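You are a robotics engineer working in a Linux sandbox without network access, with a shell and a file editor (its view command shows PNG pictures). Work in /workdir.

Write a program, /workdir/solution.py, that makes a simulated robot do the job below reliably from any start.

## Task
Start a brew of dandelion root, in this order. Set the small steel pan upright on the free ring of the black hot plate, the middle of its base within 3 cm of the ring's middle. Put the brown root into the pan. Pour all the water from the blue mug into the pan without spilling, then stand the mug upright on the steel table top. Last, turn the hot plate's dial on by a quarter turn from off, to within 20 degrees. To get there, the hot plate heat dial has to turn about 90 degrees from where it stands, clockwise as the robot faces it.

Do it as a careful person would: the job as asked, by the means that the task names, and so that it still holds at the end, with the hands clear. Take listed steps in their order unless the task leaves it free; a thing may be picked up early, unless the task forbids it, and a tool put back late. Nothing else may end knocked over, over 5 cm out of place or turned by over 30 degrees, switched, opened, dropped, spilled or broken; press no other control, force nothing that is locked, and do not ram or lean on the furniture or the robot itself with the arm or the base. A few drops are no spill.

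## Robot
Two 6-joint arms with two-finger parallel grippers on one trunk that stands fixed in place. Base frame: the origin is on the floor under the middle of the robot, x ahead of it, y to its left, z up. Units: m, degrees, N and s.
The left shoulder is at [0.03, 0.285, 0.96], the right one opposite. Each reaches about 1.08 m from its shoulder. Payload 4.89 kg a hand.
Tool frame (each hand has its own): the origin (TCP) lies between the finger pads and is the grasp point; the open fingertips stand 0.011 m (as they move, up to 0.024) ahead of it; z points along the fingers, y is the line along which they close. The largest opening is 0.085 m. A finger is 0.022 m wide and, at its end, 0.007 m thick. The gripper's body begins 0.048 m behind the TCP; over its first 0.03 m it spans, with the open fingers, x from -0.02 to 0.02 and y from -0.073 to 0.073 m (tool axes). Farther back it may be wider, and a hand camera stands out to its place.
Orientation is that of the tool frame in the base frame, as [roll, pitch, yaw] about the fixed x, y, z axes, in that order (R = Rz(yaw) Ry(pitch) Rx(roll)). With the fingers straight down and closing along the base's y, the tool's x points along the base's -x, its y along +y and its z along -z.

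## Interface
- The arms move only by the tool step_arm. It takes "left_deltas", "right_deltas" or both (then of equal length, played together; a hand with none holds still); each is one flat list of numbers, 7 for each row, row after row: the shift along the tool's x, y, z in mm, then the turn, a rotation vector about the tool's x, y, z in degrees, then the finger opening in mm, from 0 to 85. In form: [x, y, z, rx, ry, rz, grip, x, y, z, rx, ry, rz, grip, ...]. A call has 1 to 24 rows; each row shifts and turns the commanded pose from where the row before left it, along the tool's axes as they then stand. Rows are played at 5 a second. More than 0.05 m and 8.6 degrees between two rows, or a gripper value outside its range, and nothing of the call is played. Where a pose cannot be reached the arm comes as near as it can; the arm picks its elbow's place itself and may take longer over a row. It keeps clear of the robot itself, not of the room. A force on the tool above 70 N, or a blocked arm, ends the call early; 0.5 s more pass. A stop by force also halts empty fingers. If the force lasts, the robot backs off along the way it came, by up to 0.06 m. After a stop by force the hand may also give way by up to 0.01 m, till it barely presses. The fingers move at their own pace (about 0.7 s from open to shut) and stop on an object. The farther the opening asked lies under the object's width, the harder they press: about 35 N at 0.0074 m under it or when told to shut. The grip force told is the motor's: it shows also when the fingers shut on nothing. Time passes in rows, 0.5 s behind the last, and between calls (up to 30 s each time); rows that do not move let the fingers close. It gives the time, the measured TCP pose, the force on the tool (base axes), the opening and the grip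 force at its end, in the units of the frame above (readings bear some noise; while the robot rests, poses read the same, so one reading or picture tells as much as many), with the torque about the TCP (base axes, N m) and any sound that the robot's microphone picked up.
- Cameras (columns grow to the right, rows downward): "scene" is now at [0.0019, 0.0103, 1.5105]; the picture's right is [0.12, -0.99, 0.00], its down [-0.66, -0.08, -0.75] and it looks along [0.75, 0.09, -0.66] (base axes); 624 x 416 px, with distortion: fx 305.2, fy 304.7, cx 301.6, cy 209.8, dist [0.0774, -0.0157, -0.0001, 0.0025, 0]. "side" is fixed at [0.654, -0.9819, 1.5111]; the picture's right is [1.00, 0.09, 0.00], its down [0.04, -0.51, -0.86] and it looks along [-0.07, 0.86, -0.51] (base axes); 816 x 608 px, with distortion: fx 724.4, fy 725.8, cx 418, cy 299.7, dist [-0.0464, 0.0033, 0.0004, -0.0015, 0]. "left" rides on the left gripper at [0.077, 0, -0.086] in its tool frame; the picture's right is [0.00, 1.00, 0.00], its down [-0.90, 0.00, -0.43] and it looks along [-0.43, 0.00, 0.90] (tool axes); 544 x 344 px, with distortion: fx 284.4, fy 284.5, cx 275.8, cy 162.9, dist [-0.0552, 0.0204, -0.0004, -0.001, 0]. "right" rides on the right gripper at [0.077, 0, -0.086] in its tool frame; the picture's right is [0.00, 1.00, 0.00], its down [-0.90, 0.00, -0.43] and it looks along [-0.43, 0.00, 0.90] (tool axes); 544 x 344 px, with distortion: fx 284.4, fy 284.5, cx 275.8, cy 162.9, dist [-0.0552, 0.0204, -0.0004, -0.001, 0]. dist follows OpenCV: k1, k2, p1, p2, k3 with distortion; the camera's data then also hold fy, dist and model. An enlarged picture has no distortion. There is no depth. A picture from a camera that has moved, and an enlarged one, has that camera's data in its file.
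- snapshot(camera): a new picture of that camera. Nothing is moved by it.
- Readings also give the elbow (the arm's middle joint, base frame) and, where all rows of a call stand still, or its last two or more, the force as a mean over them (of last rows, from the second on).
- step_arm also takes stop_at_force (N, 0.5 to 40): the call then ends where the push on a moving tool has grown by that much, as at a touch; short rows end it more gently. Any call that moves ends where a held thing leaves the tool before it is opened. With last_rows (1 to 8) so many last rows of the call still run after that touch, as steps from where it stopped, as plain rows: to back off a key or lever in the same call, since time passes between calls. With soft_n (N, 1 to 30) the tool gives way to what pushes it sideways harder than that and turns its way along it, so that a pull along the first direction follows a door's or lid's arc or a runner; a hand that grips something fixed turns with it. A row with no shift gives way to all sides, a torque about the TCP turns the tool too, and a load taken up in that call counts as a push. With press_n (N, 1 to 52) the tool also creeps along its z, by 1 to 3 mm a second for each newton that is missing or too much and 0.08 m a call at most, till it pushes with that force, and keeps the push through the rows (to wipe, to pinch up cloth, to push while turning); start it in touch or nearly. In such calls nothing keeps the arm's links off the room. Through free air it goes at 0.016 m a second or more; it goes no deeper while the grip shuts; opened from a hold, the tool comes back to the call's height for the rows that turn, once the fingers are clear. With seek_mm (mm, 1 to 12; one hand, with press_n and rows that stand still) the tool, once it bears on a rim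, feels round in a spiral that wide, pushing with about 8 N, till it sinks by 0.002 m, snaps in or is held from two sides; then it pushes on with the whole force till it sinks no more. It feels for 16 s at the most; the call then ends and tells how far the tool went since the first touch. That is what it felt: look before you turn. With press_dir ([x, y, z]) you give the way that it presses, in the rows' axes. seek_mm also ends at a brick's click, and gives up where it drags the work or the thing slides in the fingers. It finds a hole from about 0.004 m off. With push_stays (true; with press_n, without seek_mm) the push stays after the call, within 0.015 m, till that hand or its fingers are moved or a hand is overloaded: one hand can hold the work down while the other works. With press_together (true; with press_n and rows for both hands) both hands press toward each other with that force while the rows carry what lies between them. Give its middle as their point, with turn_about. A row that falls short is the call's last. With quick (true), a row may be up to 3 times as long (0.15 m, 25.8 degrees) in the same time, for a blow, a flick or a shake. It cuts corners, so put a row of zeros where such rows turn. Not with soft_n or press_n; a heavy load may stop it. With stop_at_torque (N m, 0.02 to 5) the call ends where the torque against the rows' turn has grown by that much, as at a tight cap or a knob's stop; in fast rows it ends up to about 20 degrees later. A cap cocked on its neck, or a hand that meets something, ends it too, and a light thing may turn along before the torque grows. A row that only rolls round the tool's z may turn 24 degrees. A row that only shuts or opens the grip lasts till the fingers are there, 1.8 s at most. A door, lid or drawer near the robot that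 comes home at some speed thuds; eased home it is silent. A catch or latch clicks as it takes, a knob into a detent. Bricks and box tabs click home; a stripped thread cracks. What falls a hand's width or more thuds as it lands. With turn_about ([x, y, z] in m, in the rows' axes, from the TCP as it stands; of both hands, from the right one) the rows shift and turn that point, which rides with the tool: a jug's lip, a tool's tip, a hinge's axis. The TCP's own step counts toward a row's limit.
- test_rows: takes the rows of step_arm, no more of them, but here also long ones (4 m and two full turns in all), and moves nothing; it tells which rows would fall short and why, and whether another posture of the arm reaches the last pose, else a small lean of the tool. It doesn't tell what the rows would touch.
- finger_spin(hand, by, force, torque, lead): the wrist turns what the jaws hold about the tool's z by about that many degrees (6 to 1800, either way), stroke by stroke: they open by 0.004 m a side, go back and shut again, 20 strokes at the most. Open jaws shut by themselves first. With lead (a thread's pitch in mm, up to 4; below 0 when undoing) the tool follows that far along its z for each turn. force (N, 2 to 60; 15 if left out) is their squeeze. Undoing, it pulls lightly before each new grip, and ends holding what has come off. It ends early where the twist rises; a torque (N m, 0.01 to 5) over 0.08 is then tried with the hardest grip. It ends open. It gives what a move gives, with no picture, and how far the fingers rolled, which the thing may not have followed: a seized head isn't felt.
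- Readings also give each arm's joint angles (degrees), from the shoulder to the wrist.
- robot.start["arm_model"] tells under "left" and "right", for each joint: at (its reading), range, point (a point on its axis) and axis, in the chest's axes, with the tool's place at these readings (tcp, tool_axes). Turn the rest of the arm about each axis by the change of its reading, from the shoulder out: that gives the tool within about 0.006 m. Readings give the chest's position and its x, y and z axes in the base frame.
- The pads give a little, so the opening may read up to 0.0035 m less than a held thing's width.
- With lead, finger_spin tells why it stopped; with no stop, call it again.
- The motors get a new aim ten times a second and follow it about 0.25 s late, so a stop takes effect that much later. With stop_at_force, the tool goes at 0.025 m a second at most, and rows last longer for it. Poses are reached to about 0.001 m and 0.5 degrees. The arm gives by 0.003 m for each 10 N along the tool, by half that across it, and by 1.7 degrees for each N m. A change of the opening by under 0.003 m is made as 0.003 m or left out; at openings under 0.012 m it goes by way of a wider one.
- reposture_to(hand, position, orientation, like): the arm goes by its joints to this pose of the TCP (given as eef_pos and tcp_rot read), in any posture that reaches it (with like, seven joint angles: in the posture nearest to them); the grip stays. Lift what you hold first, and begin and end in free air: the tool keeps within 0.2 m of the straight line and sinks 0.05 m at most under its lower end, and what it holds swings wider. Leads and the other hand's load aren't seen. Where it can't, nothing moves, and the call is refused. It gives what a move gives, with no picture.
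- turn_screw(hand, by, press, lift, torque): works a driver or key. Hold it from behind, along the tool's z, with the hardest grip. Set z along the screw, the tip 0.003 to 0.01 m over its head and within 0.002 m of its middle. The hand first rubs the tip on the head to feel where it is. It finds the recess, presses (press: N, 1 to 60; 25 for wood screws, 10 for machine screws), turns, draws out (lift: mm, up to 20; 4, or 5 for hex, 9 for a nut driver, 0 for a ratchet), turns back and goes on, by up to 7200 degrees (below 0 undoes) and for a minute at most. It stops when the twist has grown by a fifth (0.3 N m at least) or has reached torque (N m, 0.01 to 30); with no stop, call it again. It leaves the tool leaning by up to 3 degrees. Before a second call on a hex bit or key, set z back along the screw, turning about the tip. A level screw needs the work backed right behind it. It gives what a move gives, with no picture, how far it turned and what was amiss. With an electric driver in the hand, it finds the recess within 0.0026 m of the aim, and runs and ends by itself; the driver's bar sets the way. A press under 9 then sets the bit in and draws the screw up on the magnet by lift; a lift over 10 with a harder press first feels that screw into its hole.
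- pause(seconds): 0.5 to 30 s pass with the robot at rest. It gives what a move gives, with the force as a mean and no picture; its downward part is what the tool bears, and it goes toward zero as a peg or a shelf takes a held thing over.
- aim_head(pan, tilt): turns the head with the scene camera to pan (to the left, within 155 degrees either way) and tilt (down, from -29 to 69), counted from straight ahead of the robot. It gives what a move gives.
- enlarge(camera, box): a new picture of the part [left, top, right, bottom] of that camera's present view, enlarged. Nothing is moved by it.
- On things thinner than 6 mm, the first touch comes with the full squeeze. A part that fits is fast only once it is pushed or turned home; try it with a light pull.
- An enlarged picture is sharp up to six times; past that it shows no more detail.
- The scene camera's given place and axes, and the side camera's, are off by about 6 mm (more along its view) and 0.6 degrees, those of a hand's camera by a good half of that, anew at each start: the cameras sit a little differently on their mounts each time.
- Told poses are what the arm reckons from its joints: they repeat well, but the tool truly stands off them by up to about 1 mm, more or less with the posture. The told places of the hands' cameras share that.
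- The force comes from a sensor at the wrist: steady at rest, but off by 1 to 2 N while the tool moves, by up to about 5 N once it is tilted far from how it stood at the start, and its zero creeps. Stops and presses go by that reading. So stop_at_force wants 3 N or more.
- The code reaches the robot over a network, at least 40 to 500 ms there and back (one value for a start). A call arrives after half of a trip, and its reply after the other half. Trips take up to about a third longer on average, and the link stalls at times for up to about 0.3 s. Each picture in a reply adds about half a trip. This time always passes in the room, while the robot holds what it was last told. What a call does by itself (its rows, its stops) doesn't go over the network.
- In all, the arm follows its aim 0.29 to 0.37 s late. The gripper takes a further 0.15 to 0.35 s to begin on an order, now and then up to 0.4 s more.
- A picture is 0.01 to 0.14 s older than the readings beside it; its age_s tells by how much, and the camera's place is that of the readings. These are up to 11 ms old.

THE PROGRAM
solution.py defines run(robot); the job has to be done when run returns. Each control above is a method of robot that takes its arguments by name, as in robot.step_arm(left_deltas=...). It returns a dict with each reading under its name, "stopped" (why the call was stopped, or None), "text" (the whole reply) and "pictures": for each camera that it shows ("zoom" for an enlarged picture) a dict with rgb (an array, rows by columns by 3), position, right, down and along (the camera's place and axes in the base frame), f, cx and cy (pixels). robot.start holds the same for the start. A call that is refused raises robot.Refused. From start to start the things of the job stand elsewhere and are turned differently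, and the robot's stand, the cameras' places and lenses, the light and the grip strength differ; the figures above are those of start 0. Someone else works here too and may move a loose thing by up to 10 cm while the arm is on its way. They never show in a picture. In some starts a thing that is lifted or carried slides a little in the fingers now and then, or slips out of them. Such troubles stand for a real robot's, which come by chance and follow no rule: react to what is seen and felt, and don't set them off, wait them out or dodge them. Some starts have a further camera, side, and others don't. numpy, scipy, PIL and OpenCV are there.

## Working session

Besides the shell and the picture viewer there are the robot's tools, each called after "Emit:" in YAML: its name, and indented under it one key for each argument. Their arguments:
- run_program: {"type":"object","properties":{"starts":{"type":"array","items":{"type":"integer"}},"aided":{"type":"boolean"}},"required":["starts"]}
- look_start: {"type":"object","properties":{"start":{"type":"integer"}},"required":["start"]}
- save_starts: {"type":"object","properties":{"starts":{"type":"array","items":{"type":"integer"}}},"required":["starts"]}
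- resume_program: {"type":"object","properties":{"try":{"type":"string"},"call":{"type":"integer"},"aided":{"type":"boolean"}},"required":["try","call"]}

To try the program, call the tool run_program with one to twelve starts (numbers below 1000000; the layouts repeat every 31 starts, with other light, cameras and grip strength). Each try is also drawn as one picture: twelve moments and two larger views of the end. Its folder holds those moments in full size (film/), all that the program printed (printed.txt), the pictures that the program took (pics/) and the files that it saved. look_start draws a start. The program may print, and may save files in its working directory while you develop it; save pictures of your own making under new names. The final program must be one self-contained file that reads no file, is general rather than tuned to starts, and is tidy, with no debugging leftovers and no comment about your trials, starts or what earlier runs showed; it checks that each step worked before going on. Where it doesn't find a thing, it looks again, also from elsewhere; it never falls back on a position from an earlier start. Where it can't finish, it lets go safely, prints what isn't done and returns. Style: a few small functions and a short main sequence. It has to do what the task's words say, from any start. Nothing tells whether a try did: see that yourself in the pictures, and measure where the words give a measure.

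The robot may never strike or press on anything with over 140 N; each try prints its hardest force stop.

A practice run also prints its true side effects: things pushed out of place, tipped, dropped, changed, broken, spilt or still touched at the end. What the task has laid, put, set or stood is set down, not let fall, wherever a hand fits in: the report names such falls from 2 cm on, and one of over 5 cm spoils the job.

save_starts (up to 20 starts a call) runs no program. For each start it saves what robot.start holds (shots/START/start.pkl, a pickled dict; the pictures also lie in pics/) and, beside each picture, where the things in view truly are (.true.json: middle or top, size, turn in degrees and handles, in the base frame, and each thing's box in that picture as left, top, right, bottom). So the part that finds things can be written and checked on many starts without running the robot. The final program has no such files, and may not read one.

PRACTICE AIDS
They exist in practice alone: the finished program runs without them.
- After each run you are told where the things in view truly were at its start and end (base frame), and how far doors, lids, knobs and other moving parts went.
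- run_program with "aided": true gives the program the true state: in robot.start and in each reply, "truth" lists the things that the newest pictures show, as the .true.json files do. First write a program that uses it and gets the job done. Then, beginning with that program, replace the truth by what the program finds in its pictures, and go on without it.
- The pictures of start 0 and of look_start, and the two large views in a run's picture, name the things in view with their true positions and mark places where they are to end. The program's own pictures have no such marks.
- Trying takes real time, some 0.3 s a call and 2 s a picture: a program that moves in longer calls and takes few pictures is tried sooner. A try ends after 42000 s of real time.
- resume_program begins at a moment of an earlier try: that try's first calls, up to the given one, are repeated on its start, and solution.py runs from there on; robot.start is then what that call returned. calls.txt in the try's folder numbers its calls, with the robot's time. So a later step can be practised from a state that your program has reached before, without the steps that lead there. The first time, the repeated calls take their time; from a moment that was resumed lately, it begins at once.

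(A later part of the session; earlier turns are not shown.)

```bash
cd /workdir && cat dev/p_job.py
```

```text
# ---------------------------------------------------------------- the robot at the table


class Trouble(Exception):
    """A step can't go on as planned."""


def require(condition, otherwise):
    if not condition:
        raise Trouble(otherwise)


class Hand:
    def __init__(self, robot, side):
        self.robot, self.side, self.grip, self.trail = robot, side, 85.0, []
        self.read(robot.start)

    def read(self, reply):
        self.pose = shift(*reply[self.side + "_eef_pos"])
        self.pose[:3, :3] = Rotation.from_euler("xyz", reply[self.side + "_tcp_rot"], degrees=True).as_matrix()
        self.width, self.pressure = reply[self.side + "_grip_width"], reply[self.side + "_finger_force"]
        return reply["stopped"]

    def play(self, poses, **options):
        """Play these poses as rows; returns why that ended early, if it did."""
        for start in range(0, len(poses), 24):
            chunk, rows = poses[start:start + 24], []
            for a, b in zip([self.pose] + chunk, chunk):
                step = inv(a) @ b
                rows += [*step[:3, 3] * 1000, *Rotation.from_matrix(step[:3, :3]).as_rotvec(degrees=True), self.grip]
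            stopped = self.read(self.robot.step_arm(**{self.side + "_deltas": list(map(float, rows))}, **options))
            self.trail += chunk[:1 + int(np.argmin([np.dot(gap(self.pose, pose), (1, 0.002)) for pose in chunk]))]
            if stopped or np.greater(gap(self.pose, chunk[-1]), (0.01, 4)).any():
                return stopped or "it fell short"
        return None

    def move(self, *path, grip=None, step=0.04, twist=7.0):
        self.grip = self.grip if grip is None else grip
        stopped = self.play(between([self.pose, *path], step, twist))
        require(not stopped, f"the arm was stopped: {stopped}")

    def feel(self, goal, force):
        """Go slowly toward the goal; True if that ends at a touch."""
        return bool(self.play(between([self.pose, goal], step=0.005), stop_at_force=force))

    def squeeze(self, grip, **options):
        self.grip = grip
        self.play([self.pose], **options)

    def view(self, box=None):
        if box:
            return View(self.robot.enlarge(camera=self.side, box=box)["pictures"]["zoom"])
        return View(self.robot.snapshot(camera=self.side)["pictures"][self.side], self.width)


class Bench:
    """The working hand, what it holds, and where things were last seen."""

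    def __init__(self, robot):
        self.robot, self.hands = robot, {side: Hand(robot, side) for side in ("left", "right")}
        self.hand = self.idle = self.plate = self.held = self.hold = self.root_in_pan = None
        self.places, self.doubted = {}, {}

    def blocks(self, but=None):
        blocks = [block(np.eye(4), *spans) for spans in TRUNK] + [block(self.plate, *spans) for spans in FURNITURE]
        for vessel in (PAN, MUG):
            if vessel.name in self.places and vessel is not but:
                blocks += vessel_blocks(vessel, self.places[vessel.name])
        return blocks + arm_blocks(self.idle.side, self.idle.pose)

    def go(self, goal, load=NO_LOAD, **manner):
        score, path = route(self.hand.side, self.hand.pose, goal, self.blocks(but=self.held), load)
        require(score > 0, "there is no free way for the arm")
        self.hand.move(*path[1:], **manner)

    def views(self, spot, distance, facing=(0, 0, -1), count=2, box=None):
        """Views of a spot by the hand camera, each from another side."""
        poses = viewpoints(self.hand.side, self.hand.pose, spot, distance, self.blocks(), facing)
        while poses and count:
            score, path = route(self.hand.side, self.hand.pose, poses[0], self.blocks())
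            poses = [pose for pose in poses if gap(pose, path[-1])[1] > (35 if score > 0.5 else 1)]
            if score > 0.5:
                count -= 1
                self.hand.move(*path[1:], grip=85)
                yield self.hand.view(box)

    def sweep(self):
        """Views of the surroundings: by the head, and by the hands where their arms are in its way."""
        for hand in self.hands.values():
            hand.move(parked(hand.side))
        for aside in (0, -35, 35):
            self.robot.aim_head(pan=self.robot.start["head pan, tilt"][0] + aside, tilt=38)
            yield View(self.robot.enlarge(camera="scene", box=[132, 90, 492, 330])["pictures"]["zoom"])
            for hand in self.hands.values():
                hand.move(parked(hand.side, aside))
                yield hand.view()

    def find_plate(self):
        for view in self.sweep():
            self.plate = find_plate(view)
            if self.plate is not None:
                self.hand, self.idle = list(self.hands.values())[::1 if self.plate[1, 3] > 0 else -1]
                self.idle.move(parked(self.idle.side))
                for near in self.views(carry(self.plate, (-0.03, 0, PLATE_Z)), 0.42):
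                    plate = find_plate(near)
                    if plate is not None:
                        self.plate = plate
                        return
                self.go(parked(self.hand.side))
        raise Trouble("I can't find the hot plate")

    def guesses(self, thing):
        """Where a thing may be: where it was last seen, then what shows in wide views of the table."""
        if thing.name in self.places:
            yield self.places[thing.name]
        for x, y in ((-0.12, 0.25), (-0.15, 0.0), (-0.15, 0.5)):
            for view in self.views(carry(self.plate, (x, y, TABLE_Z)), 0.52):
                for other in (PAN, MUG, ROOT):
                    pose = find(view, other, self.plate) if other is thing or other.name not in self.places else None
                    if pose is not None:
                        self.places[other.name] = pose
                        if other is thing:
                            yield pose

    def locate(self, thing):
        for guess in self.guesses(thing):
            for view in self.views(carry(guess, thing.middle), 0.3):
                pose = find(view, thing, self.plate, guess)
                if pose is not None:
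                    self.places[thing.name] = pose
                    return pose
        raise Trouble(f"I can't find the {thing.name}")

    def doubt(self, thing):
        """Have a thing looked for anew, unless that has been done already and it was found at the same place."""
        earlier, self.doubted[thing.name] = self.doubted.get(thing.name, np.eye(4)), self.places[thing.name]
        require(gap(earlier, self.places[thing.name])[0] < 0.02, f"the {thing.name} seems to have been moved")

    def confirm(self, thing):
        """See that a thing is still where it was, and tell its place, made more exact across the fingers."""
        place, across = self.places[thing.name], self.hand.pose[:3, 1] * (1, 1, 0)
        seen = refit(self.hand.view(), thing, place)
        if seen is not None:
            return shift(*across * (across @ (seen - place)[:3, 3])) @ place
        self.doubt(thing)
        return place

    def glance(self, vessel):
        """See by the head, unless the arm hides it, that a vessel hasn't been moved while the hand looked elsewhere."""
        place = self.places[vessel.name]
        x, y, z = place[:3, 3] - HEAD
        self.robot.aim_head(pan=bearing((x, y)), tilt=bearing((np.hypot(x, y), -z)))
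        seen = find(View(self.robot.enlarge(camera="scene", box=[222, 140, 402, 260])["pictures"]["zoom"]), vessel, self.plate)
        NOTE('glance', None if seen is None else gap(seen, place))
        if seen is not None and gap(seen, place)[0] > 0.04:
            self.doubt(vessel)

    def pinch(self, vessel, plan):
        hand = self.hand
        self.go(lifted(self.places[vessel.name] @ plan.grasp, HOVER), grip=vessel.opening)
        place = self.confirm(vessel)
        grasp = place @ plan.grasp
        hand.move(lifted(grasp, HOVER - 0.01))
        require(not hand.feel(grasp, 3.5), f"the hand met something on its way down to the {vessel.name}")
        hand.squeeze(0)
        NOTE('pinched', hand.width, hand.pressure)
        require(hand.width > 0.002, f"the fingers missed the {vessel.name}")
        self.held, self.hold, hand.trail = vessel, plan.hold, [grasp]
        hand.move(lifted(grasp, 0.01), lifted(place @ plan.hold, 0.03), step=0.008, twist=2)

    def check_mug(self):
        """See how the mug lies in the fingers by now; returns its tilt."""
        tool = self.hand.pose
        seen = find_held_mug(self.hand.view(), tool @ inv(self.hold), tool)
        require(seen is not None, "I can't see the mug in the fingers")
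        NOTE('mug tilt', np.degrees(np.arccos(seen[2, 2])), 'slid %.3f %.0f' % gap(self.hold, inv(seen) @ tool), self.hand.width)
        self.hold = inv(seen) @ tool
        return np.degrees(np.arccos(seen[2, 2]))

    def carry(self, goal):
        self.go(goal, vessel_balls(self.held, self.hold), step=0.02, twist=4)

    def stand(self, place):
        """Carry the held vessel over this place, lower it till it bears there, and let go."""
        hand, vessel = self.hand, self.held
        self.carry(lifted(place @ self.hold, CARRY))
        if vessel is MUG:
            self.check_mug()
            hand.move(lifted(place @ self.hold, 0.03), step=0.015, twist=3)
        require(hand.feel(lifted(place @ self.hold, -0.015), 4.5), f"the {vessel.name} didn't come to stand")
        NOTE('stood at', (hand.pose - place @ self.hold)[:3, 3].round(4), hand.width)
        hand.squeeze(vessel.opening)
        self.held, self.places[vessel.name] = None, place
        hand.move(lifted(hand.pose, HOVER), step=0.015)

    def move_vessel(self, vessel, places):
        plan = plan_carry(self.hand.side, vessel, self.places[vessel.name], places, self.blocks(but=vessel))
        require(plan, f"the {vessel.name} is out of reach")
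        self.pinch(vessel, plan)
        self.stand(plan.path[-1] @ inv(plan.hold))
        return self.locate(vessel)

    def let_go(self):
        """Put back what the hand still holds, the way it came, and lift the hand clear."""
        hand = self.hand
        if self.held and hand.width > 0.002:
            back = hand.trail[::-1]
            hand.play(between([hand.pose] + [pose for pose in back if gap(pose, back[-1])[0] > 0.028], 0.02, 4))
            hand.feel(lifted(back[-1], -0.01), 4.5)
        self.held = None
        hand.squeeze(max(hand.grip, 32))
        hand.play(between([hand.pose, lifted(hand.pose, HOVER)], 0.015))


# ---------------------------------------------------------------- the job


def set_pan(bench):
    def off_ring(pan):
        return gap(pan, bench.plate @ shift(z=PLATE_Z))[0]

    require(next(bench.guesses(MUG), None) is not None, "I can't find the mug, which the arm has to keep clear of")
    if off_ring(bench.locate(PAN)) > 0.017:
        require(off_ring(bench.move_vessel(PAN, ring_places(bench.plate))) < 0.017, "the pan stands off the ring")


def root_is_in_pan(bench, looks):
    for view in bench.views(carry(bench.places["pan"], PAN.middle), 0.3, count=looks):
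        pan = refit(view, PAN, bench.places["pan"])
        root = None if pan is None else find_root_in_pan(view, pan)
        if root is not None:
            bench.root_in_pan = inv(pan) @ root
            return True
    return False


def straddle_root(bench, grasp):
    """Bring the fingers down on both sides of the root, till they touch the table."""
    hand = bench.hand
    bench.go(bench.places["root"] @ grasp @ shift(z=-HOVER), grip=26)
    grasp = bench.confirm(ROOT) @ grasp
    hand.move(grasp @ shift(z=-0.045))
    require(not hand.feel(lifted(grasp, 0.008), 3.5), "the hand met something on its way down to the root")
    hand.feel(lifted(grasp, -0.008), 3)
    NOTE('root touch', (hand.pose - grasp)[2, 3], 'tilt', np.degrees(np.arcsin(grasp[2, 1])))
    hand.move(lifted(hand.pose, 0.001))


def free_root(bench):
    """Find the root. Where it lies too close to something for an upright grasp, draw it out with slanting fingers."""
    hand, root = bench.hand, bench.locate(ROOT)
    if root_grasps(hand.side, root, bench.blocks()):
        return root
    grasp, drawn = plan_draw(hand.side, root, bench.plate, bench.blocks())
    require(grasp is not None, "the root is out of reach")
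    straddle_root(bench, grasp)
    hand.squeeze(17)
    hand.move(drawn @ inv(root) @ hand.pose, step=0.007)
    hand.squeeze(26)
    hand.move(hand.pose @ shift(z=-HOVER), step=0.015)
    bench.places["root"] = drawn
    return bench.locate(ROOT)


def take_root(bench, grasp):
    hand = bench.hand
    straddle_root(bench, grasp)
    hand.squeeze(ROOT_GRIP)
    NOTE('root grip', hand.width, hand.pressure)
    require(hand.pressure > 4, "the fingers missed the root")
    bench.held, hand.trail = ROOT, [hand.pose]
    hand.move(lifted(hand.pose, 0.03), step=0.01)


def pour_from(bench, mug):
    return plan_pour(bench.hand.side, mug, bench.places["pan"], bench.root_in_pan, bench.blocks(but=MUG))


def add_root(bench):
    set_pan(bench)
    if root_is_in_pan(bench, 1):
        return
    hand = bench.hand
    pour = pour_from(bench, bench.locate(MUG)) or pour_from(bench, table_places(bench.plate)[0])
    require(pour, "there is no room to pour into the pan")
    tipped_mug = pour.path[-1] @ inv(pour.hold)
    plan = plan_root(hand.side, free_root(bench), bench.places["pan"], tipped_mug, bench.blocks(but=PAN))
    require(plan, "the root is out of reach")
    take_root(bench, plan.grasp)
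    above, laid = plan.path
    bench.go(above, root_balls(plan.hold), step=0.03)
    bench.confirm(PAN)
    hand.move(lifted(laid, 0.03), step=0.015)
    hand.feel(lifted(laid, -0.02), 3)
    NOTE('laid', (hand.pose - laid)[:3, 3].round(4), hand.width, hand.pressure)
    hand.squeeze(22)
    bench.held = None
    hand.move(above, step=0.015)
    require(root_is_in_pan(bench, 3), "I can't see the root in the pan")


def take_mug(bench):
    """Bring the mug upright over the pan; where it stands too awkwardly for pouring, stand it elsewhere first."""
    plan = pour_from(bench, bench.locate(MUG))
    if not plan or plan.score < 0.3:
        plan = pour_from(bench, bench.move_vessel(MUG, table_places(bench.plate)))
    require(plan, "the mug is out of reach")
    NOTE('pour plan', plan.score)
    bench.pinch(MUG, plan)
    bench.carry(plan.path[0])
    bench.glance(PAN)


def pour_water(bench):
    hand = bench.hand
    set_pan(bench)
    take_mug(bench)
    bench.check_mug()
    hold = bench.hold
    found = pours(hand.side, hold, bench.places["pan"], bench.root_in_pan, bench.blocks(but=MUG))
    found = best_pours(found, hold, hand.pose, 200)
    require(found and found[0][0] > 0.1, "the mug has slid too far in the fingers")
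    path = found[0][1]
    NOTE('pour', found[0][0], gap(hand.pose, path[0])[1], 'room', stream_room(path[-1] @ inv(hold), bench.places['pan'] @ bench.root_in_pan))
    bench.carry(path[0])
    way_back = list(hand.trail)
    hand.move(*path[LEAD_IN], step=0.015, twist=3)
    for part in (STROKE, REST):
        hand.move(*path[part])
        bench.robot.pause(seconds=1 if part is STROKE else 2.5)
    tilt = bench.check_mug()
    if tilt < 100:
        hand.move(path[-1] @ inv(hold) @ bench.hold, step=0.008, twist=3)
        bench.robot.pause(seconds=2.5)
        tilt = bench.check_mug()
    hand.move(*[pose @ inv(hold) @ bench.hold for pose in path[-2::-1]], step=0.02)
    hand.trail = way_back
    require(tilt >= 100, "the mug didn't tip far enough")


def stand_mug(bench):
    if bench.held:
        hand = bench.hand
        bench.stand(plan_stand(hand.side, hand.pose, bench.hold, table_places(bench.plate), bench.blocks(but=MUG)))
    if bench.locate(MUG)[2, 3] > TABLE_Z + 0.01:
        bench.move_vessel(MUG, table_places(bench.plate))


def read_dial(bench):
    """The dial's frame, and how far it has been turned on."""
    expected = bench.plate @ DIAL
    for view in bench.views(carry(expected, (-0.015, 0, 0)), 0.22, expected[:3, 0], 3, [166, 93, 386, 233]):
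        dial = find_dial(view, bench.plate)
        if dial is not None:
            moved = inv(expected) @ dial
            NOTE('dial', moved[:3, 3].round(4), np.degrees(np.arctan2(moved[2, 1], moved[1, 1])))
            return expected @ shift(*moved[:3, 3] * 0.6), np.degrees(np.arctan2(moved[2, 1], moved[1, 1]))
    raise Trouble("I can't see the dial")


def twist_dial(bench, dial, by):
    """Grip the dial and turn it in three strokes, letting the hand settle on its middle before each."""
    hand, angles = bench.hand, np.linspace(-by / 2, by / 2, 19)
    bench.go(dial_pose(dial, angles[0], 0.03, 0.06), grip=48)
    try:
        require(not hand.feel(dial_pose(dial, angles[0], 0.026), 3.5), "the hand met something on its way to the dial")
        require(hand.feel(dial_pose(dial, angles[0], 0.0), 3), "the fingers didn't reach the dial's foot")
        dial = dial @ shift(0.012 + carry(inv(dial), (hand.pose @ shift(z=0.014))[:3, 3])[0])
        hand.move(dial_pose(dial, angles[0]))
        for start in (0, 6, 12):
            hand.squeeze(0, soft_n=3)
            require(hand.width > 0.028, "the fingers missed the dial")
            NOTE('centred', (inv(dial_pose(dial, angles[start])) @ hand.pose)[:3, 3].round(4), gap(dial_pose(dial, angles[start]), hand.pose)[1], hand.width)
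            dial = shift(*(hand.pose - dial_pose(dial, angles[start]))[:3, 3]) @ dial
            hand.move(*[dial_pose(dial, angle) for angle in angles[start + 1:start + 7]])
    finally:
        hand.squeeze(48)
        hand.play(between([hand.pose, hand.pose @ shift(z=-HOVER)], 0.015))


def turn_dial(bench):
    dial, angle = read_dial(bench)
    if abs(angle - 90) > 13:
        twist_dial(bench, dial, 90 if abs(angle) < 13 else 90 - angle)
        require(abs(read_dial(bench)[1] - 90) <= 13, "the dial doesn't stand at a quarter turn")


STEPS = [("set the pan on the ring", set_pan), ("put the root into the pan", add_root), ("pour the water", pour_water),
         ("stand the mug on the table", stand_mug), ("turn the dial", turn_dial)]


def attempt(step, bench, tries=5):
    for left in reversed(range(tries)):
        try:
            return step(bench)
        except (Trouble, bench.robot.Refused) as trouble:
            print(f"{trouble}." + (" I'll try again." if left else ""))
            bench.let_go()
    raise Trouble("that went wrong too often")


def run(robot):
    bench, todo = Bench(robot), list(STEPS)
    try:
        bench.find_plate()
        while todo:
            attempt(todo[0][1], bench)
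            todo.pop(0)
        bench.go(parked(bench.hand.side))
    except (Trouble, robot.Refused) as trouble:
        print(f"Stopping, as {trouble}.")
    print("Not done: " + "; ".join(name for name, _ in todo) + "." if todo else "The brew is started.")
```

```bash
cd /workdir && cat dev/p_plan.py
```

```text
# ---------------------------------------------------------------- plans

HANG = 6.5      # a vessel that is pinched by its rim hangs this far off the line of the fingers
HOVER = 0.06    # the hand comes down on a thing from this far above its grasp
CARRY = 0.08    # a vessel is brought this far above its place, so that it stays clear even if it slides in the fingers
ROOT_SLOPE = 33  # the root is longer than the pan is wide, so it goes in aslant
ROOT_GRIP = 6.7  # mm; some 4 mm under the root's width, which holds it without breaking it
LIP_BACK = 0.019  # the mug's lip is held this far short of the pan's middle
CAMERA = shift(0.077, 0, -0.086) @ turn(y=-25.4)  # on the tool, z along its view

Plan = namedtuple("Plan", "score grasp hold path")


def pinches(side, vessel, pose, blocks, leans):
    """The rim pinches within reach, as (ease, grasp, hold): the tool in the vessel's frame, standing and hanging."""
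    found, blocks = [], blocks + ball_blocks(pose, vessel.parts)
    open_fingers = np.array([(0, sign * (vessel.opening / 2000 + y), z, 0.011)
                             for y, z in ((0.001, 0.004), (0.016, -0.022)) for sign in (1, -1)])
    for azimuth, wall, lean in product(range(0, 360, 12), (1, -1), leans):
        spot = turn(z=azimuth) @ shift(0.00008 * lean, wall * vessel.wall, vessel.height - 0.022 + 0.00022 * abs(lean))
        tool = aim(0, lean) @ shift(z=-0.005)
        grasp, hold = spot @ tool, spot @ turn(x=-wall * HANG) @ tool
        score = ease(side, [pose @ grasp, lifted(pose @ hold, 0.03), lifted(pose @ grasp, HOVER)], blocks, open_fingers)
        if score > 0:
            found.append((score * (1 - abs(lean) / 250 - 0.1 * (lean < 0)), grasp, hold))
    return found


def with_route(side, options, start_of, blocks, load_of):
    """Of the best few plans, the one that is best when the way to its path's beginning is counted too."""
    best = None
    for plan in sorted(options, key=first, reverse=True)[:20]:
        if plan.score <= 0 or best and best.score >= 0.7 * plan.score:
            break
        score = plan.score * min(1.0, route(side, start_of(plan), plan.path[0], blocks, load_of(plan))[0] / 0.6)
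        if score > (best.score if best else 0):
            best = plan._replace(score=score)
    return best


def dial_pose(dial, angle, out=0.016, up=0.0):
    """The hand over the dial with its fingers on the round body, swung clockwise by `angle`."""
    return dial @ turn(x=angle) @ shift(-out, 0, up) @ aim(0, 15) @ shift(z=-0.014)


def plan_carry(side, vessel, pose, places, blocks):
    """Pinch a vessel and stand it at one of these places, turning it no more than need be."""
    options, leans = [], (10, 22, 33, 42, 50) + (() if vessel is MUG else (-33, -45))  # the mug's side has to show
    for (score, grasp, hold), place in product(pinches(side, vessel, pose, blocks, leans), places):
        path = [lifted(place @ hold, CARRY), place @ hold]
        score = min(score, ease(side, path, blocks))
        twist = abs(grasp[1, 3]) / vessel.wall  # the handle's weight would turn the vessel in the fingers
        options.append(Plan(score * (1 - gap(pose, place)[1] / 900 - twist / 6), grasp, hold, path))
    return with_route(side, options, lambda plan: lifted(pose @ plan.hold, 0.03), blocks,
                      lambda plan: vessel_balls(vessel, plan.hold))


def ring_places(plate):
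    """The pan on the ring with its handle out of the way of the later steps."""
    return [plate @ shift(z=PLATE_Z) @ turn(z=a) for a in (-120, -90, -60, 45, 70, 95)]


def table_places(plate):
    """The mug on the stretch of table that the pan has left free."""
    return [plate @ shift(-0.17, 0.28, TABLE_Z) @ turn(z=a) for a in range(0, 360, 20)]


def root_pose(pan, azimuth, aside):
    """The root aslant in the pan, its x toward the lower end."""
    return pan @ turn(z=azimuth) @ shift(-0.006 - 12 * aside ** 2, aside, 0.047) @ turn(y=ROOT_SLOPE)


def stream_room(mug, root):
    """How far the root lies to one side of the line along which a tipped mug pours. Water that hits it may splash out."""
    offsets = (carry(root, ROOT_LINE) - mug[:3, 3]) @ turn(z=bearing(mug[:3, 2]))[:3, 1]
    return max(offsets.min(), -offsets.max())


def root_grasps(side, root, blocks, alongs=(0.015,), tilts=(0,)):
    """The grasps across the root's thicker half for which there is room, as (liking, grasp), the best first."""
    found = []
    for along, facing, lean, tilt in product(alongs, (0, 180), (-20, -10, 0, 10, 20), tilts):
        tips = 0.0015 + 0.011 * abs(np.sin(np.radians(lean))) + 0.014 * abs(np.sin(np.radians(tilt)))
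        grasp = shift(along, 0, tips - 0.007) @ turn(x=tilt) @ aim(facing, lean) @ shift(z=-0.024)
        score = ease(side, [root @ grasp, root @ grasp @ shift(z=-HOVER)], blocks)
        if score > 0.22:
            found.append((min(score, 0.3) - abs(lean) / 200 - abs(tilt) / 200 - along, grasp))
    return sorted(found, key=first, reverse=True)


def plan_draw(side, root, plate, blocks):
    """A slanting grasp that fits where an upright one doesn't, and the place in the open to which it slides the root."""
    for (_, grasp), by in product(root_grasps(side, root, blocks, (0.015, 0.04), (10, -10, 15, -15, 22, -22)), (0.032, 0.02)):
        drawn = root @ shift(y=np.copysign(by, -grasp[1, 2]))
        if (inv(plate) @ drawn)[0, 3] > TABLE_EDGE + 0.02:
            return grasp, drawn
    return None, None


def plan_root(side, root, pan, tipped_mug, blocks):
    """Grasp the root and lay it into the pan beside the coming stream, either end first."""
    around, options = blocks + vessel_blocks(PAN, pan), []
    wall = [block(pan @ shift(*spot), (0, 0), (0, 0), (0, PAN.height), 0.006) for spot in circle(0.068, count=24)]
    lies = [root_pose(pan, *lie) for lie in product(range(0, 360, 10), (0.022, -0.022, 0.012, -0.012))]
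    lies = sorted(lies, key=partial(stream_room, tipped_mug))[-40:]
    for (liking, grasp), flip, lie in product(root_grasps(side, root, around), (0, 180), lies):
        hold = turn(z=flip) @ grasp
        path = [lifted(lie @ hold, 0.085), lie @ hold]
        room = ease(side, path, blocks + wall + ball_blocks(pan, PAN.parts[:-1]))
        if room > 0.05:
            merit = min(room, 0.3) + 25 * stream_room(tipped_mug, lie) - gap(root @ grasp, path[1])[1] / 1500
            options.append(Plan(0.3 + liking + merit - flip / 500, grasp, hold, path))
    return with_route(side, options, lambda plan: lifted(root @ plan.grasp, 0.03), around, lambda plan: root_balls(plan.hold))


def root_balls(hold):
    return np.c_[carry(inv(hold), ROOT_LINE[::3]), np.full(5, 0.008)]


def pour_pose(tilt):
    """The mug in the pan's frame, x toward its lip, which is held low and well back, so that a surge stays in the pan."""
    slope = np.radians(np.clip(tilt, 1, 90))
    rise = 0.018 + np.cos(slope) * min(MUG.height, (PAN.rim - LIP_BACK) / np.sin(slope))  # for its side to clear the rim
    return shift(-LIP_BACK, 0, PAN.height + rise) @ turn(y=tilt) @ shift(-MUG.rim, 0, -MUG.height)


POUR = np.array([lifted(pour_pose(0), 0.03), *map(pour_pose, [0, 15, *np.linspace(30, 115, 25)])])
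LEAD_IN, STROKE, REST = slice(1, 4), slice(4, 19), slice(19, None)  # the stroke is brisk, as a slow stream dribbles


def pours(side, hold, pan, root, blocks):
    """The paths that tip a mug, held so, over a part of its rim that is far from the fingers, as (score, path)."""
    found, across = [], bearing(-hold[:2, 1] * (hold[:2, 1] @ hold[:2, 3]))
    for mugs in (pan @ nudges(yaw=range(0, 360, 10))[:, None] @ nudges(y=(0.023, -0.023))).reshape(-1, 1, 4, 4) @ POUR:
        liking = 1 if root is None else np.interp(stream_room(mugs[-1], pan @ root), (0, 0.035), (0.3, 1))
        for aside in (25, -25, 40, -40, 55, -55):
            path = mugs @ turn(z=aside - across) @ hold
            score = ease_at(side, path, blocks, NO_LOAD).min()
            if score > 0:
                found.append((score * liking * (1 - abs(aside) / 200), list(path)))
    return found


def best_pours(found, hold, start, most_turn):
    """Of these, the best few that keep the handle out of the stream and turn the hand little from where it starts."""
    def liking(path):
        handle_rise = (path[-1] @ inv(hold))[2, 0]
        return np.interp(handle_rise, (-0.6, -0.35), (0, 1)) * (1 - gap(start, path[0])[1] / most_turn)

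    return sorted([(score * liking(path), path) for score, path in found], key=first, reverse=True)[:6]


def plan_pour(side, mug, pan, root, blocks):
    """Pinch the mug so that it can be brought over the pan and tipped."""
    around, known, options = blocks + vessel_blocks(PAN, pan), {}, []
    for score, grasp, hold in pinches(side, MUG, mug, around, (28, 38, 48)):
        kind = tuple(hold[2].round(3))  # the same all round the rim
        if kind not in known:
            known[kind] = pours(side, hold, pan, root, around)
        options += [Plan(min(score, pour_score), grasp, hold, path)
                    for pour_score, path in best_pours(known[kind], hold, mug @ hold, 900)]
    return with_route(side, options, lambda plan: lifted(mug @ plan.hold, 0.03), around,
                      lambda plan: vessel_balls(MUG, plan.hold))


def plan_stand(side, start, hold, places, blocks):
    """The place where the hand best stands the mug that it holds."""
    def liking(place):
        return ease(side, [place @ hold, lifted(place @ hold, CARRY)], blocks) - gap(start, place @ hold)[1] / 600

    return max(places, key=liking)


def parked(side, aside=0):
    sign = mirror(side)[1]
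    return turn(z=-sign * abs(aside) / 2) @ shift(0.3, sign * 0.7, 1.32) @ aim(sign * 30)


def viewpoints(side, start, spot, distance, blocks, facing):
    """The poses from which the hand camera has a free view of a spot; first those near, and looking along `facing`."""
    sight = np.c_[carry(CAMERA, np.linspace((0, 0, 0.1), (0, 0, distance - 0.1), 4)), np.full(4, 0.015)]
    options = []
    for azimuth, slant in product(range(0, 360, 15), (-25, -10, 10, 25, 35, 45, 55, 65)):
        camera = shift(*spot) @ aim(azimuth, slant) @ shift(z=-distance)
        pose, askew = camera @ inv(CAMERA), np.degrees(np.arccos(np.clip(camera[:3, 2] @ facing, -1, 1)))
        score = ease(side, [pose], blocks, sight)
        if score > 0.4 and askew < 56:
            options.append((score - askew / 90 - (25 - min(slant, 25)) / 200 - gap(start, pose)[1] / 600, pose))
    return [pose for _, pose in sorted(options, key=first, reverse=True)]
```

```bash
cd /workdir && cat dev/p_see.py && cat dev/p_debug.py && cat dev/dbg.sh
```

```text
# ---------------------------------------------------------------- seeing: models of the things are matched to pictures


def blur(image, sigma):
    return cv2.GaussianBlur(image, (0, 0), sigma)


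class View:
    """A picture, as the features by which things are told: edges, darkness, blue and brown."""

    def __init__(self, picture, opening=None):
        self.picture, self.eye = picture, np.array(picture["position"])
        self.axes = np.array([picture["right"], picture["down"], picture["along"]])
        logs = np.log(blur(picture["rgb"].astype("f4"), 0.7) + 25)
        red, green, blue = logs.transpose(2, 0, 1)
        self.dark, self.blue = -logs.mean(2), blue - np.maximum(red, green)
        self.brown = np.minimum(blur(green - blue, 0.8), 3 * blur(red - green, 0.8))
        self.seen = np.pad(np.ones(np.subtract(red.shape, 4), "f4"), 2)
        for sign in (1, -1) if opening is not None else ():
            self.hide_finger(sign, opening / 2)
        down, right = np.gradient(logs, axis=(0, 1))
        slope = np.mean((right + 1j * down) ** 2, axis=2)  # squared, so that light-to-dark counts like dark-to-light
        size = np.sqrt(np.abs(slope))
        edges = slope / (size + 1e-6) / (blur(size, 4) + 0.015)
        self.edges = blur(edges.real, 1.0) + 1j * blur(edges.imag, 1.0)

    def hide_finger(self, sign, aside):
        tool = np.eye(4)
        tool[:3] = np.c_[-self.axes[1], self.axes[0], self.axes[2], self.eye]
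        tip = 0.026 - 7 * aside ** 2
        pad = [(x, aside + y, z) for x in (-0.012, 0.012) for y in (-0.001, 0.008) for z in (tip, tip - 0.04)]
        links = [(x, y, z) for x in (-0.014, 0.014) for y, z in (
            (aside, tip - 0.04), (aside + 0.024, tip - 0.034), (0.07, -0.06), (0.0, -0.062))]
        for corners in (pad, links):
            pixels = self.pixels(carry(tool @ inv(CAMERA), np.multiply(corners, (1, sign, 1))))
            cv2.fillConvexPoly(self.seen, cv2.convexHull(np.c_[pixels.real, pixels.imag].astype("i4")), 0)

    def scale(self, points):
        """Pixels to the metre at these points."""
        return self.picture["f"] / np.maximum((points - self.eye) @ self.axes[2], 0.01)

    def pixels(self, points):
        """Where points show, as column + 1j * row."""
        camera, local = self.picture, (points - self.eye) @ self.axes.T
        x, y = (np.clip(local[..., k] / np.maximum(local[..., 2], 1e-3), -1.5, 1.5) for k in (0, 1))
        (k1, k2, p1, p2, k3), r2 = camera.get("dist", [0] * 5), x * x + y * y
        bulge = 1 + r2 * (k1 + r2 * (k2 + r2 * k3)) + 2 * (p1 * y + p2 * x)
        return (camera["cx"] + camera["f"] * (x * bulge + p2 * r2)
                + 1j * (camera["cy"] + camera.get("fy", camera["f"]) * (y * bulge + p1 * r2)))

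    def at(self, image, pixels):
        return image[np.clip(pixels.imag + 0.5, 0, image.shape[0] - 1).astype(int),
                     np.clip(pixels.real + 0.5, 0, image.shape[1] - 1).astype(int)]

    def spots(self, height, step):
        """The points at this height that show at every so many pixels."""
        rows, columns = np.mgrid[0:self.seen.shape[0]:step, 0:self.seen.shape[1]:step].reshape(2, -1)
        camera = self.picture
        rays = np.c_[columns - camera["cx"], rows - camera["cy"], np.full(len(rows), camera["f"])] @ self.axes
        rays = rays[rays[:, 2] < -0.25 * camera["f"]]
        return self.eye + rays * (height - self.eye[2]) / rays[:, 2:]

    def mean(self, values, pixels):
        """The mean over what isn't hidden, scaled down where much is."""
        seen = self.at(self.seen, pixels)
        return (values * seen).sum(-1) / np.maximum(seen.sum(-1), 0.6 * seen.shape[-1])

    def outline(self, poses, *lines):
        """For each pose, how well the picture's edges follow these lines of a model."""
        traces = [self.pixels(placed(poses, line)) for line in lines]
        middles = np.hstack([(trace[:, 1:] + trace[:, :-1]) / 2 for trace in traces])
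        courses = np.hstack([np.diff(trace) for trace in traces]) + 1e-9
        return self.mean(np.minimum(-(self.at(self.edges, middles) * courses.conj() / courses).real, 1.5), middles)

    def rod(self, feature, poses, line, radii, cap):
        """For each pose, by how much a rod along this line stands out in a feature from what lies on both sides of it."""
        points = placed(poses, line)
        trace = self.pixels(points)
        course, half = np.gradient(trace, axis=1) + 1e-9, radii * self.scale(points)
        across = 1j * course / np.abs(course)
        inside = np.mean([self.at(feature, trace + across * half * k) for k in (-0.6, 0, 0.6)], 0)
        left, right = (self.at(feature, trace + across * (1.15 * half + 2.5) * k) for k in (-1, 1))
        return self.mean(np.clip((inside - np.maximum(left, right)) / cap, -1, 1), trace)


def peaks(score, poses, count, apart=0.012):
    """The best few of these poses that aren't next to a better one."""
    scores = np.concatenate([[]] + [score(poses[k:k + 5000]) for k in range(0, len(poses), 5000)])
    while count and len(poses):
        best, count = poses[scores.argmax()], count - 1
        yield best
        far = np.linalg.norm(poses[:, :3, 3] - best[:3, 3], axis=1) > apart
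        poses, scores = poses[far], scores[far]


def refine(score, pose, **reach):
    """The best pose within this reach of the given one, as (score, pose)."""
    for part in (1, 0.25, 0.08):
        poses = pose @ nudges(**{way: np.linspace(-far, far, 9) * part for way, far in reach.items()})
        scores = score(poses)
        pose = poses[scores.argmax()]
    return scores.max(), pose


def best_above(least, fits):
    score, pose = max(fits, key=first, default=(0, None))
    NOTE('fit', score)
    return pose if score > least else None


def best_heading(score, pose):
    return next(peaks(score, pose @ nudges(yaw=np.arange(0, 360, 2)), 1))


def hoop(radius, z, count=32):
    return circle(radius, z, count)[[*range(count), 0]]


PLATE_TOP = [np.linspace((*a, PLATE_Z), (*b, PLATE_Z), 17) for a, b in (
    ((-0.176, -0.14), (0.143, -0.14)), ((0.143, -0.14), (0.143, 0.14)),
    ((0.143, 0.14), (-0.176, 0.14)), ((-0.176, 0.14), (-0.176, -0.14)))]


def find_plate(view):
    """The hot plate's frame, by the two circles of its ring and the outline of its top."""
    def ring(poses):
        return view.outline(poses, hoop(0.104, PLATE_Z), hoop(0.044, PLATE_Z, 16))

    def whole(poses):
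        return np.sqrt(np.maximum(ring(poses), 0) * np.maximum(view.outline(poses, *PLATE_TOP), 0))

    spots = view.spots(PLATE_Z, 2) * (1, 1, 0)
    spots = spots[np.linalg.norm(spots, axis=1) < 1.3]
    found = [refine(whole, best_heading(whole, refine(ring, pose, x=0.006, y=0.006)[1]), x=0.003, y=0.003, yaw=3)
             for pose in peaks(ring, poses_at(spots), 5)]
    return best_above(0.8, found)


def sides(line, half_widths):
    return [line + np.outer(half_widths, (0, sign, 0)) for sign in (1, -1)]


RIMS = {"pan": hoop(0.0695, 0.07), "mug": hoop(0.0425, 0.078)}
PAN_HANDLE = np.linspace((0.075, 0, 0.055), (0.2, 0, 0.086), 16), np.interp(range(16), (4, 12), (0.0105, 0.015))
ROOT_BENDS = (-1.1, 0, 1.1)
MUG_HANDLE = carry(shift(0.05, 0, 0.045) @ turn(x=90), circle(0.022, count=16)[[4, 3, 2, 1, 0, 15]]), np.full(6, 0.0075)


def find_vessel(view, vessel, spots, guess):
    """A vessel that stands on one of these spots, by its rim and its handle."""
    def rim(poses):
        return view.outline(poses, RIMS[vessel.name])

    def handle(poses):
        if vessel is MUG:
            return 0.4 * view.outline(poses, *sides(*MUG_HANDLE)) + view.rod(view.blue, poses, *MUG_HANDLE, 0.25)
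        return 0.6 * (view.outline(poses, *sides(*PAN_HANDLE)) + view.rod(view.dark, poses, *PAN_HANDLE, 0.35).clip(0))

    fits = [refine(rim, pose, x=0.005, y=0.005) for pose in peaks(rim, poses_at(spots), 8)]
    for rim_score, pose in sorted(fits, key=first, reverse=True):
        pose = best_heading(handle, pose)
        handle_score = handle(pose[None])[0]
        skin = view.at(view.blue, view.pixels(carry(pose, np.r_[circle(MUG.wall, 0.04, 16), MUG_HANDLE[0]])))
        is_blue = np.sort(skin)[-5:].mean() > np.median(view.blue) + 0.14
        if rim_score > 0.7: NOTE(vessel.name, rim_score, handle_score, np.sort(skin)[-5:].mean() - np.median(view.blue))
        if rim_score < (0.72 if handle_score > 0.8 else 0.85) or vessel is MUG and not is_blue:
            continue
        if handle_score > 0.33 or vessel is MUG and guess is None:
            return pose
        if vessel is PAN and guess is not None and gap(pose, guess)[0] < 0.02:  # a black handle over the black plate
            return shift(*(pose - guess)[:3, 3]) @ guess
    return None


def root_likeness(view, poses, bend=0.0):
    along = np.linspace(-0.063, 0.063, 15)
    line, radii = np.c_[along, bend * (along - 0.015) ** 2, 0 * along], 0.005 + 0.043 * along
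    brown = view.rod(view.brown, poses, line[6:], radii[6:], 0.25)
    shape = view.outline(poses, *sides(line, radii)) + view.rod(view.dark, poses, line, radii, 0.5)
    return np.sqrt(np.maximum(brown, 0) * np.maximum(shape, 0))


def find_root(view, poses, least):
    """The root near one of these poses: a tapered, slightly bent rod that is darker and browner than its ground."""
    return best_above(least, [refine(partial(root_likeness, view, bend=bend), pose @ turn(z=flip), x=0.024, y=0.004, yaw=8)
                              for pose in peaks(partial(root_likeness, view), poses, 3, 0.04)
                              for bend in ROOT_BENDS for flip in (0, 180)])


def find_root_in_pan(view, pan):
    lies = product(range(0, 360, 6), np.arange(-0.03, 0.031, 0.003))
    return find_root(view, np.array([root_pose(pan, *lie) for lie in lies]), 0.3)


def footholds(view, plate, height):
    """The places on the table and on the hot plate above which something at this height would show."""
    found = []
    for level in (TABLE_Z, PLATE_Z):
        spots = view.spots(level + height, 2) - (0, 0, height)
        x, y, _ = carry(inv(plate), spots).T
        on_plate, in_oven = (abs(x + 0.0165) < 0.16) & (abs(y) < 0.14), (x > -0.125) & (y > 0.425)
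        found.append(spots[(abs(x) < 0.288) & (y > -0.25) & (y < 0.9) & ~in_oven & (on_plate == (level == PLATE_Z))])
    return np.concatenate(found)


def find(view, thing, plate, guess=None):
    """The pose of a thing on the table or the hot plate, or None. A close look at a guess has to be surer."""
    if thing is not ROOT:
        return find_vessel(view, thing, footholds(view, plate, thing.height), guess)
    spots = footholds(view, plate, 0.007) + (0, 0, 0.007)
    browner = view.at(view.brown - blur(view.brown, 8), view.pixels(spots))
    poses = poses_at(spots[np.argsort(browner)[-400:]])[:, None] @ nudges(yaw=np.arange(0, 360, 10))
    return find_root(view, poses.reshape(-1, 4, 4), 0.5 if guess is None else 0.62)


def silhouette(view, vessel, pose):
    """The lines of a vessel that show from the camera: its rim, the near side of its foot and its two flanks."""
    x, y, _ = carry(inv(pose), view.eye)
    angles = np.arctan2(y, x) + np.arccos(min(vessel.wall / np.hypot(x, y), 1)) * np.linspace(-1, 1, 13)
    foot = np.c_[vessel.wall * np.cos(angles), vessel.wall * np.sin(angles), np.full(13, 0.003)]
    flanks = [np.linspace(end, end + (0, 0, vessel.height - 0.01), 9) for end in foot[[0, -1]]]
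    return [RIMS[vessel.name], foot * (0.97, 0.97, 1)] + flanks


def refit(view, thing, pose):
    """The pose of a thing that is expected within about a centimetre of the given one, or None."""
    if thing is ROOT:
        return best_above(0.35, [refine(partial(root_likeness, view, bend=bend), pose, x=0.012, y=0.012) for bend in ROOT_BENDS])
    lines = silhouette(view, MUG, pose) if thing is MUG else [RIMS["pan"], hoop(0.06, 0.005, 24)]
    around = nudges(x=np.arange(-0.1, 0.1, 0.003), y=np.arange(-0.1, 0.1, 0.003))
    elsewhere = view.outline(pose @ around[np.linalg.norm(around[:, :3, 3], axis=1) > 0.02], *lines).max()
    fit = refine(lambda poses: view.outline(poses, *lines), pose, x=0.012, y=0.012, z=0.008)  # z takes up the camera's error
    return best_above(max(0.4, elsewhere - 0.05), [fit])


def facing(point, poses):
    """These poses of a round thing, each turned about its own z to have x toward a point."""
    return poses @ nudges(yaw=bearing(np.einsum("nij,ni->jn", poses[:, :3, :3], point - poses[:, :3, 3])))


def find_held_mug(view, mug, tool):
    """The mug in the fingers, where it may have slid and turned from this pose: by its outline and its blue side."""
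    rim, foot, *flanks = silhouette(view, MUG, facing(view.eye, mug[None])[0])
    blue = np.clip(view.blue - np.median(view.blue[view.seen == 0]), 0, 0.2) / 0.2  # bluer than the fingers
    grip = tool @ shift(z=0.01)

    def blueness(poses, out):
        wider = 1 + np.array([out, out, 0]) / MUG.wall
        pixels = view.pixels(placed(poses, np.r_[foot - (0, 0, out), foot + (0, 0, 0.07 + out), np.vstack(flanks) * wider]))
        return view.mean(view.at(blue, pixels), pixels)

    def likeness(poses):
        poses = facing(view.eye, poses)
        contrast = np.mean([blueness(poses, -out) - blueness(poses, out) for out in (0.002, 0.006, 0.015)], 0)
        askew = np.linalg.det((inv(poses) @ grip)[:, :2, [1, 3]])  # pinching fingers close toward the mug's axis
        return contrast + view.outline(poses, rim, foot, *flanks) - 0.2 * (askew / 0.01) ** 2

    random, middle = np.random.default_rng(0), np.zeros(6)
    spread = np.diag(np.square([0.008, 0.001, 0.012, 8, 14, 6]))
    for _ in range(14):
        slides = random.multivariate_normal(middle, spread, 1200)
        poses = grip @ poses_at(slides[:, :3], slides[:, 3:]) @ inv(grip) @ mug
        scores = likeness(poses)
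        best = slides[np.argsort(scores)[-60:]]
        middle, spread = best.mean(0), 1.4 * np.cov(best.T)
    seen = poses[scores.argmax()]
    return best_above(0.85, [(scores.max(), seen @ turn(z=-bearing((inv(mug) @ seen)[:3, 0])))])


def find_dial(view, plate):
    """The dial, turned about its x as its bar stands, or None."""
    face = carry(shift(-0.014) @ turn(y=90), hoop(0.0155, 0))
    bar = sides(np.linspace((-0.023, 0, -0.014), (-0.023, 0, 0.014), 17), np.full(17, 0.0038))

    def likeness(poses):
        return (view.outline(poses, face) + view.outline(poses, *bar)) / 2

    shifts = np.arange(-0.012, 0.0121, 0.0008)
    poses = plate @ DIAL @ nudges(y=shifts, z=shifts, roll=np.arange(-40, 140, 5))
    return best_above(0.45, [refine(likeness, pose, y=0.001, z=0.001, roll=6) for pose in peaks(likeness, poses, 3, 0.002)])


import pickle, sys
def heading(p): return bearing(p[:3,0])
def NOTE(*a):
    f=sys._getframe(1); w=[]
    while f and f.f_code.co_name not in ('attempt','run'): w.append(f.f_code.co_name); f=f.f_back
    print('  .',*[round(float(x),4 if abs(x)<0.05 else 2) if isinstance(x,(float,np.floating)) else x for x in a],'@','<'.join([n for n in w if n not in('best_above','find','refit','find_vessel','find_root')][:3]))
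_locate=Bench.locate
def _loc(self,thing):
    P=_locate(self,thing); t=next((t for t in self.robot.truth if t['name']=={'pan':'milk pan','mug':'enamel mug','root':'dandelion root'}[thing.name]),None)
    l=inv(self.plate)@P; e=''
    if t:
        dx,dy={'pan':(-0.075,0.003),'mug':(-0.016,0),'root':(0,0)}[thing.name]; d=inv(shift(*t['centre'][:2])@turn(z=t['yaw'])@shift(dx,dy))@P
        e='err %.0f %.0f %.0f'%(d[0,3]*1000,d[1,3]*1000,heading(d))
    print('  = %s %.3f %.3f %.3f %.0f'%(thing.name,*l[:3,3],heading(l)),e); return P
Bench.locate=_loc
class _Spy:
    def __init__(self, robot):
        self.robot, self.start, self.Refused, self.n, self.log, self.last, self.clock = robot, robot.start, robot.Refused, 0, [], {}, 0
        self.widths = {}; self.note(robot.start, 'start')
    def note(self, reply, where):
        self.truth = reply.get('truth', [])
        for t in reply.get('truth', []):
            if t['name'] in ('milk pan', 'enamel mug', 'dandelion root'):
                key = (*np.round(t['centre'], 3).tolist(), round(t.get('yaw', 0)), round(t.get('tilt', 0)))
                old = self.last.get(t['name'])
                if old and (np.abs(np.subtract(key, old)) > (.002, .002, .002, 2, 2)).any():
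                    print('      truth', t['name'], key, 'at', where)
                self.last[t['name']] = key
    def __getattr__(self, name):
        def call(**kw):
            reply = getattr(self.robot, name)(**kw); self.n += 1
            f = sys._getframe(1); where = []
            while f and f.f_code.co_name not in ('attempt', 'run'):
                where.append(f.f_code.co_name); f = f.f_back
            where = '<'.join(where)
            self.note(reply, where)
            if reply.get('stopped') and 'as much as was asked' not in reply['stopped']:
                print('   STOP', self.n, where, reply['stopped'])
            heard = [l for l in reply['text'].split('\n') if l.startswith('heard')]
            if heard: print('   ', self.n, where, heard)
            for cam, p in (reply.get('pictures') or {}).items():
                if 'truth' in reply: p['truth'] = reply['truth']
                if name in ('snapshot', 'enlarge'):
                    self.log.append(dict(p, rgb=cv2.imencode('.png', p['rgb'])[1].tobytes(), where=where, call=self.n, cam=cam, width=self.widths.get(kw['camera'])))
            self.widths.update({c: reply[c + '_grip_width'] for c in ('left', 'right') if c + '_grip_width' in reply})
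            self.clock = reply.get('clock', self.clock)
            return reply
        return call
_run = run
def run(robot):
    spy, out = _Spy(robot), sys.stdout
    sys.stdout = open('debug.txt', 'w')
    try:
        _run(spy)
    finally:
        print('calls', spy.n, 'clock', spy.clock)
        sys.stdout.close(); sys.stdout = out
        print(''.join(l for l in open('debug.txt') if 'again' in l or 'Stopping' in l or 'Not done' in l or 'STOP' in l)[:900], end='')
        pickle.dump(spy.log, open('log.pkl', 'wb'))
grep -v "truth" /workdir/runs/$1/debug.txt | grep -v "@ guesses" | grep -v centred | sed 's/^ *//; s/^\. //; s/ *fit / /; s/<[a-z_<]*$//' | tr '\n' ';' | cut -c1-${2:-2500}; echo
```

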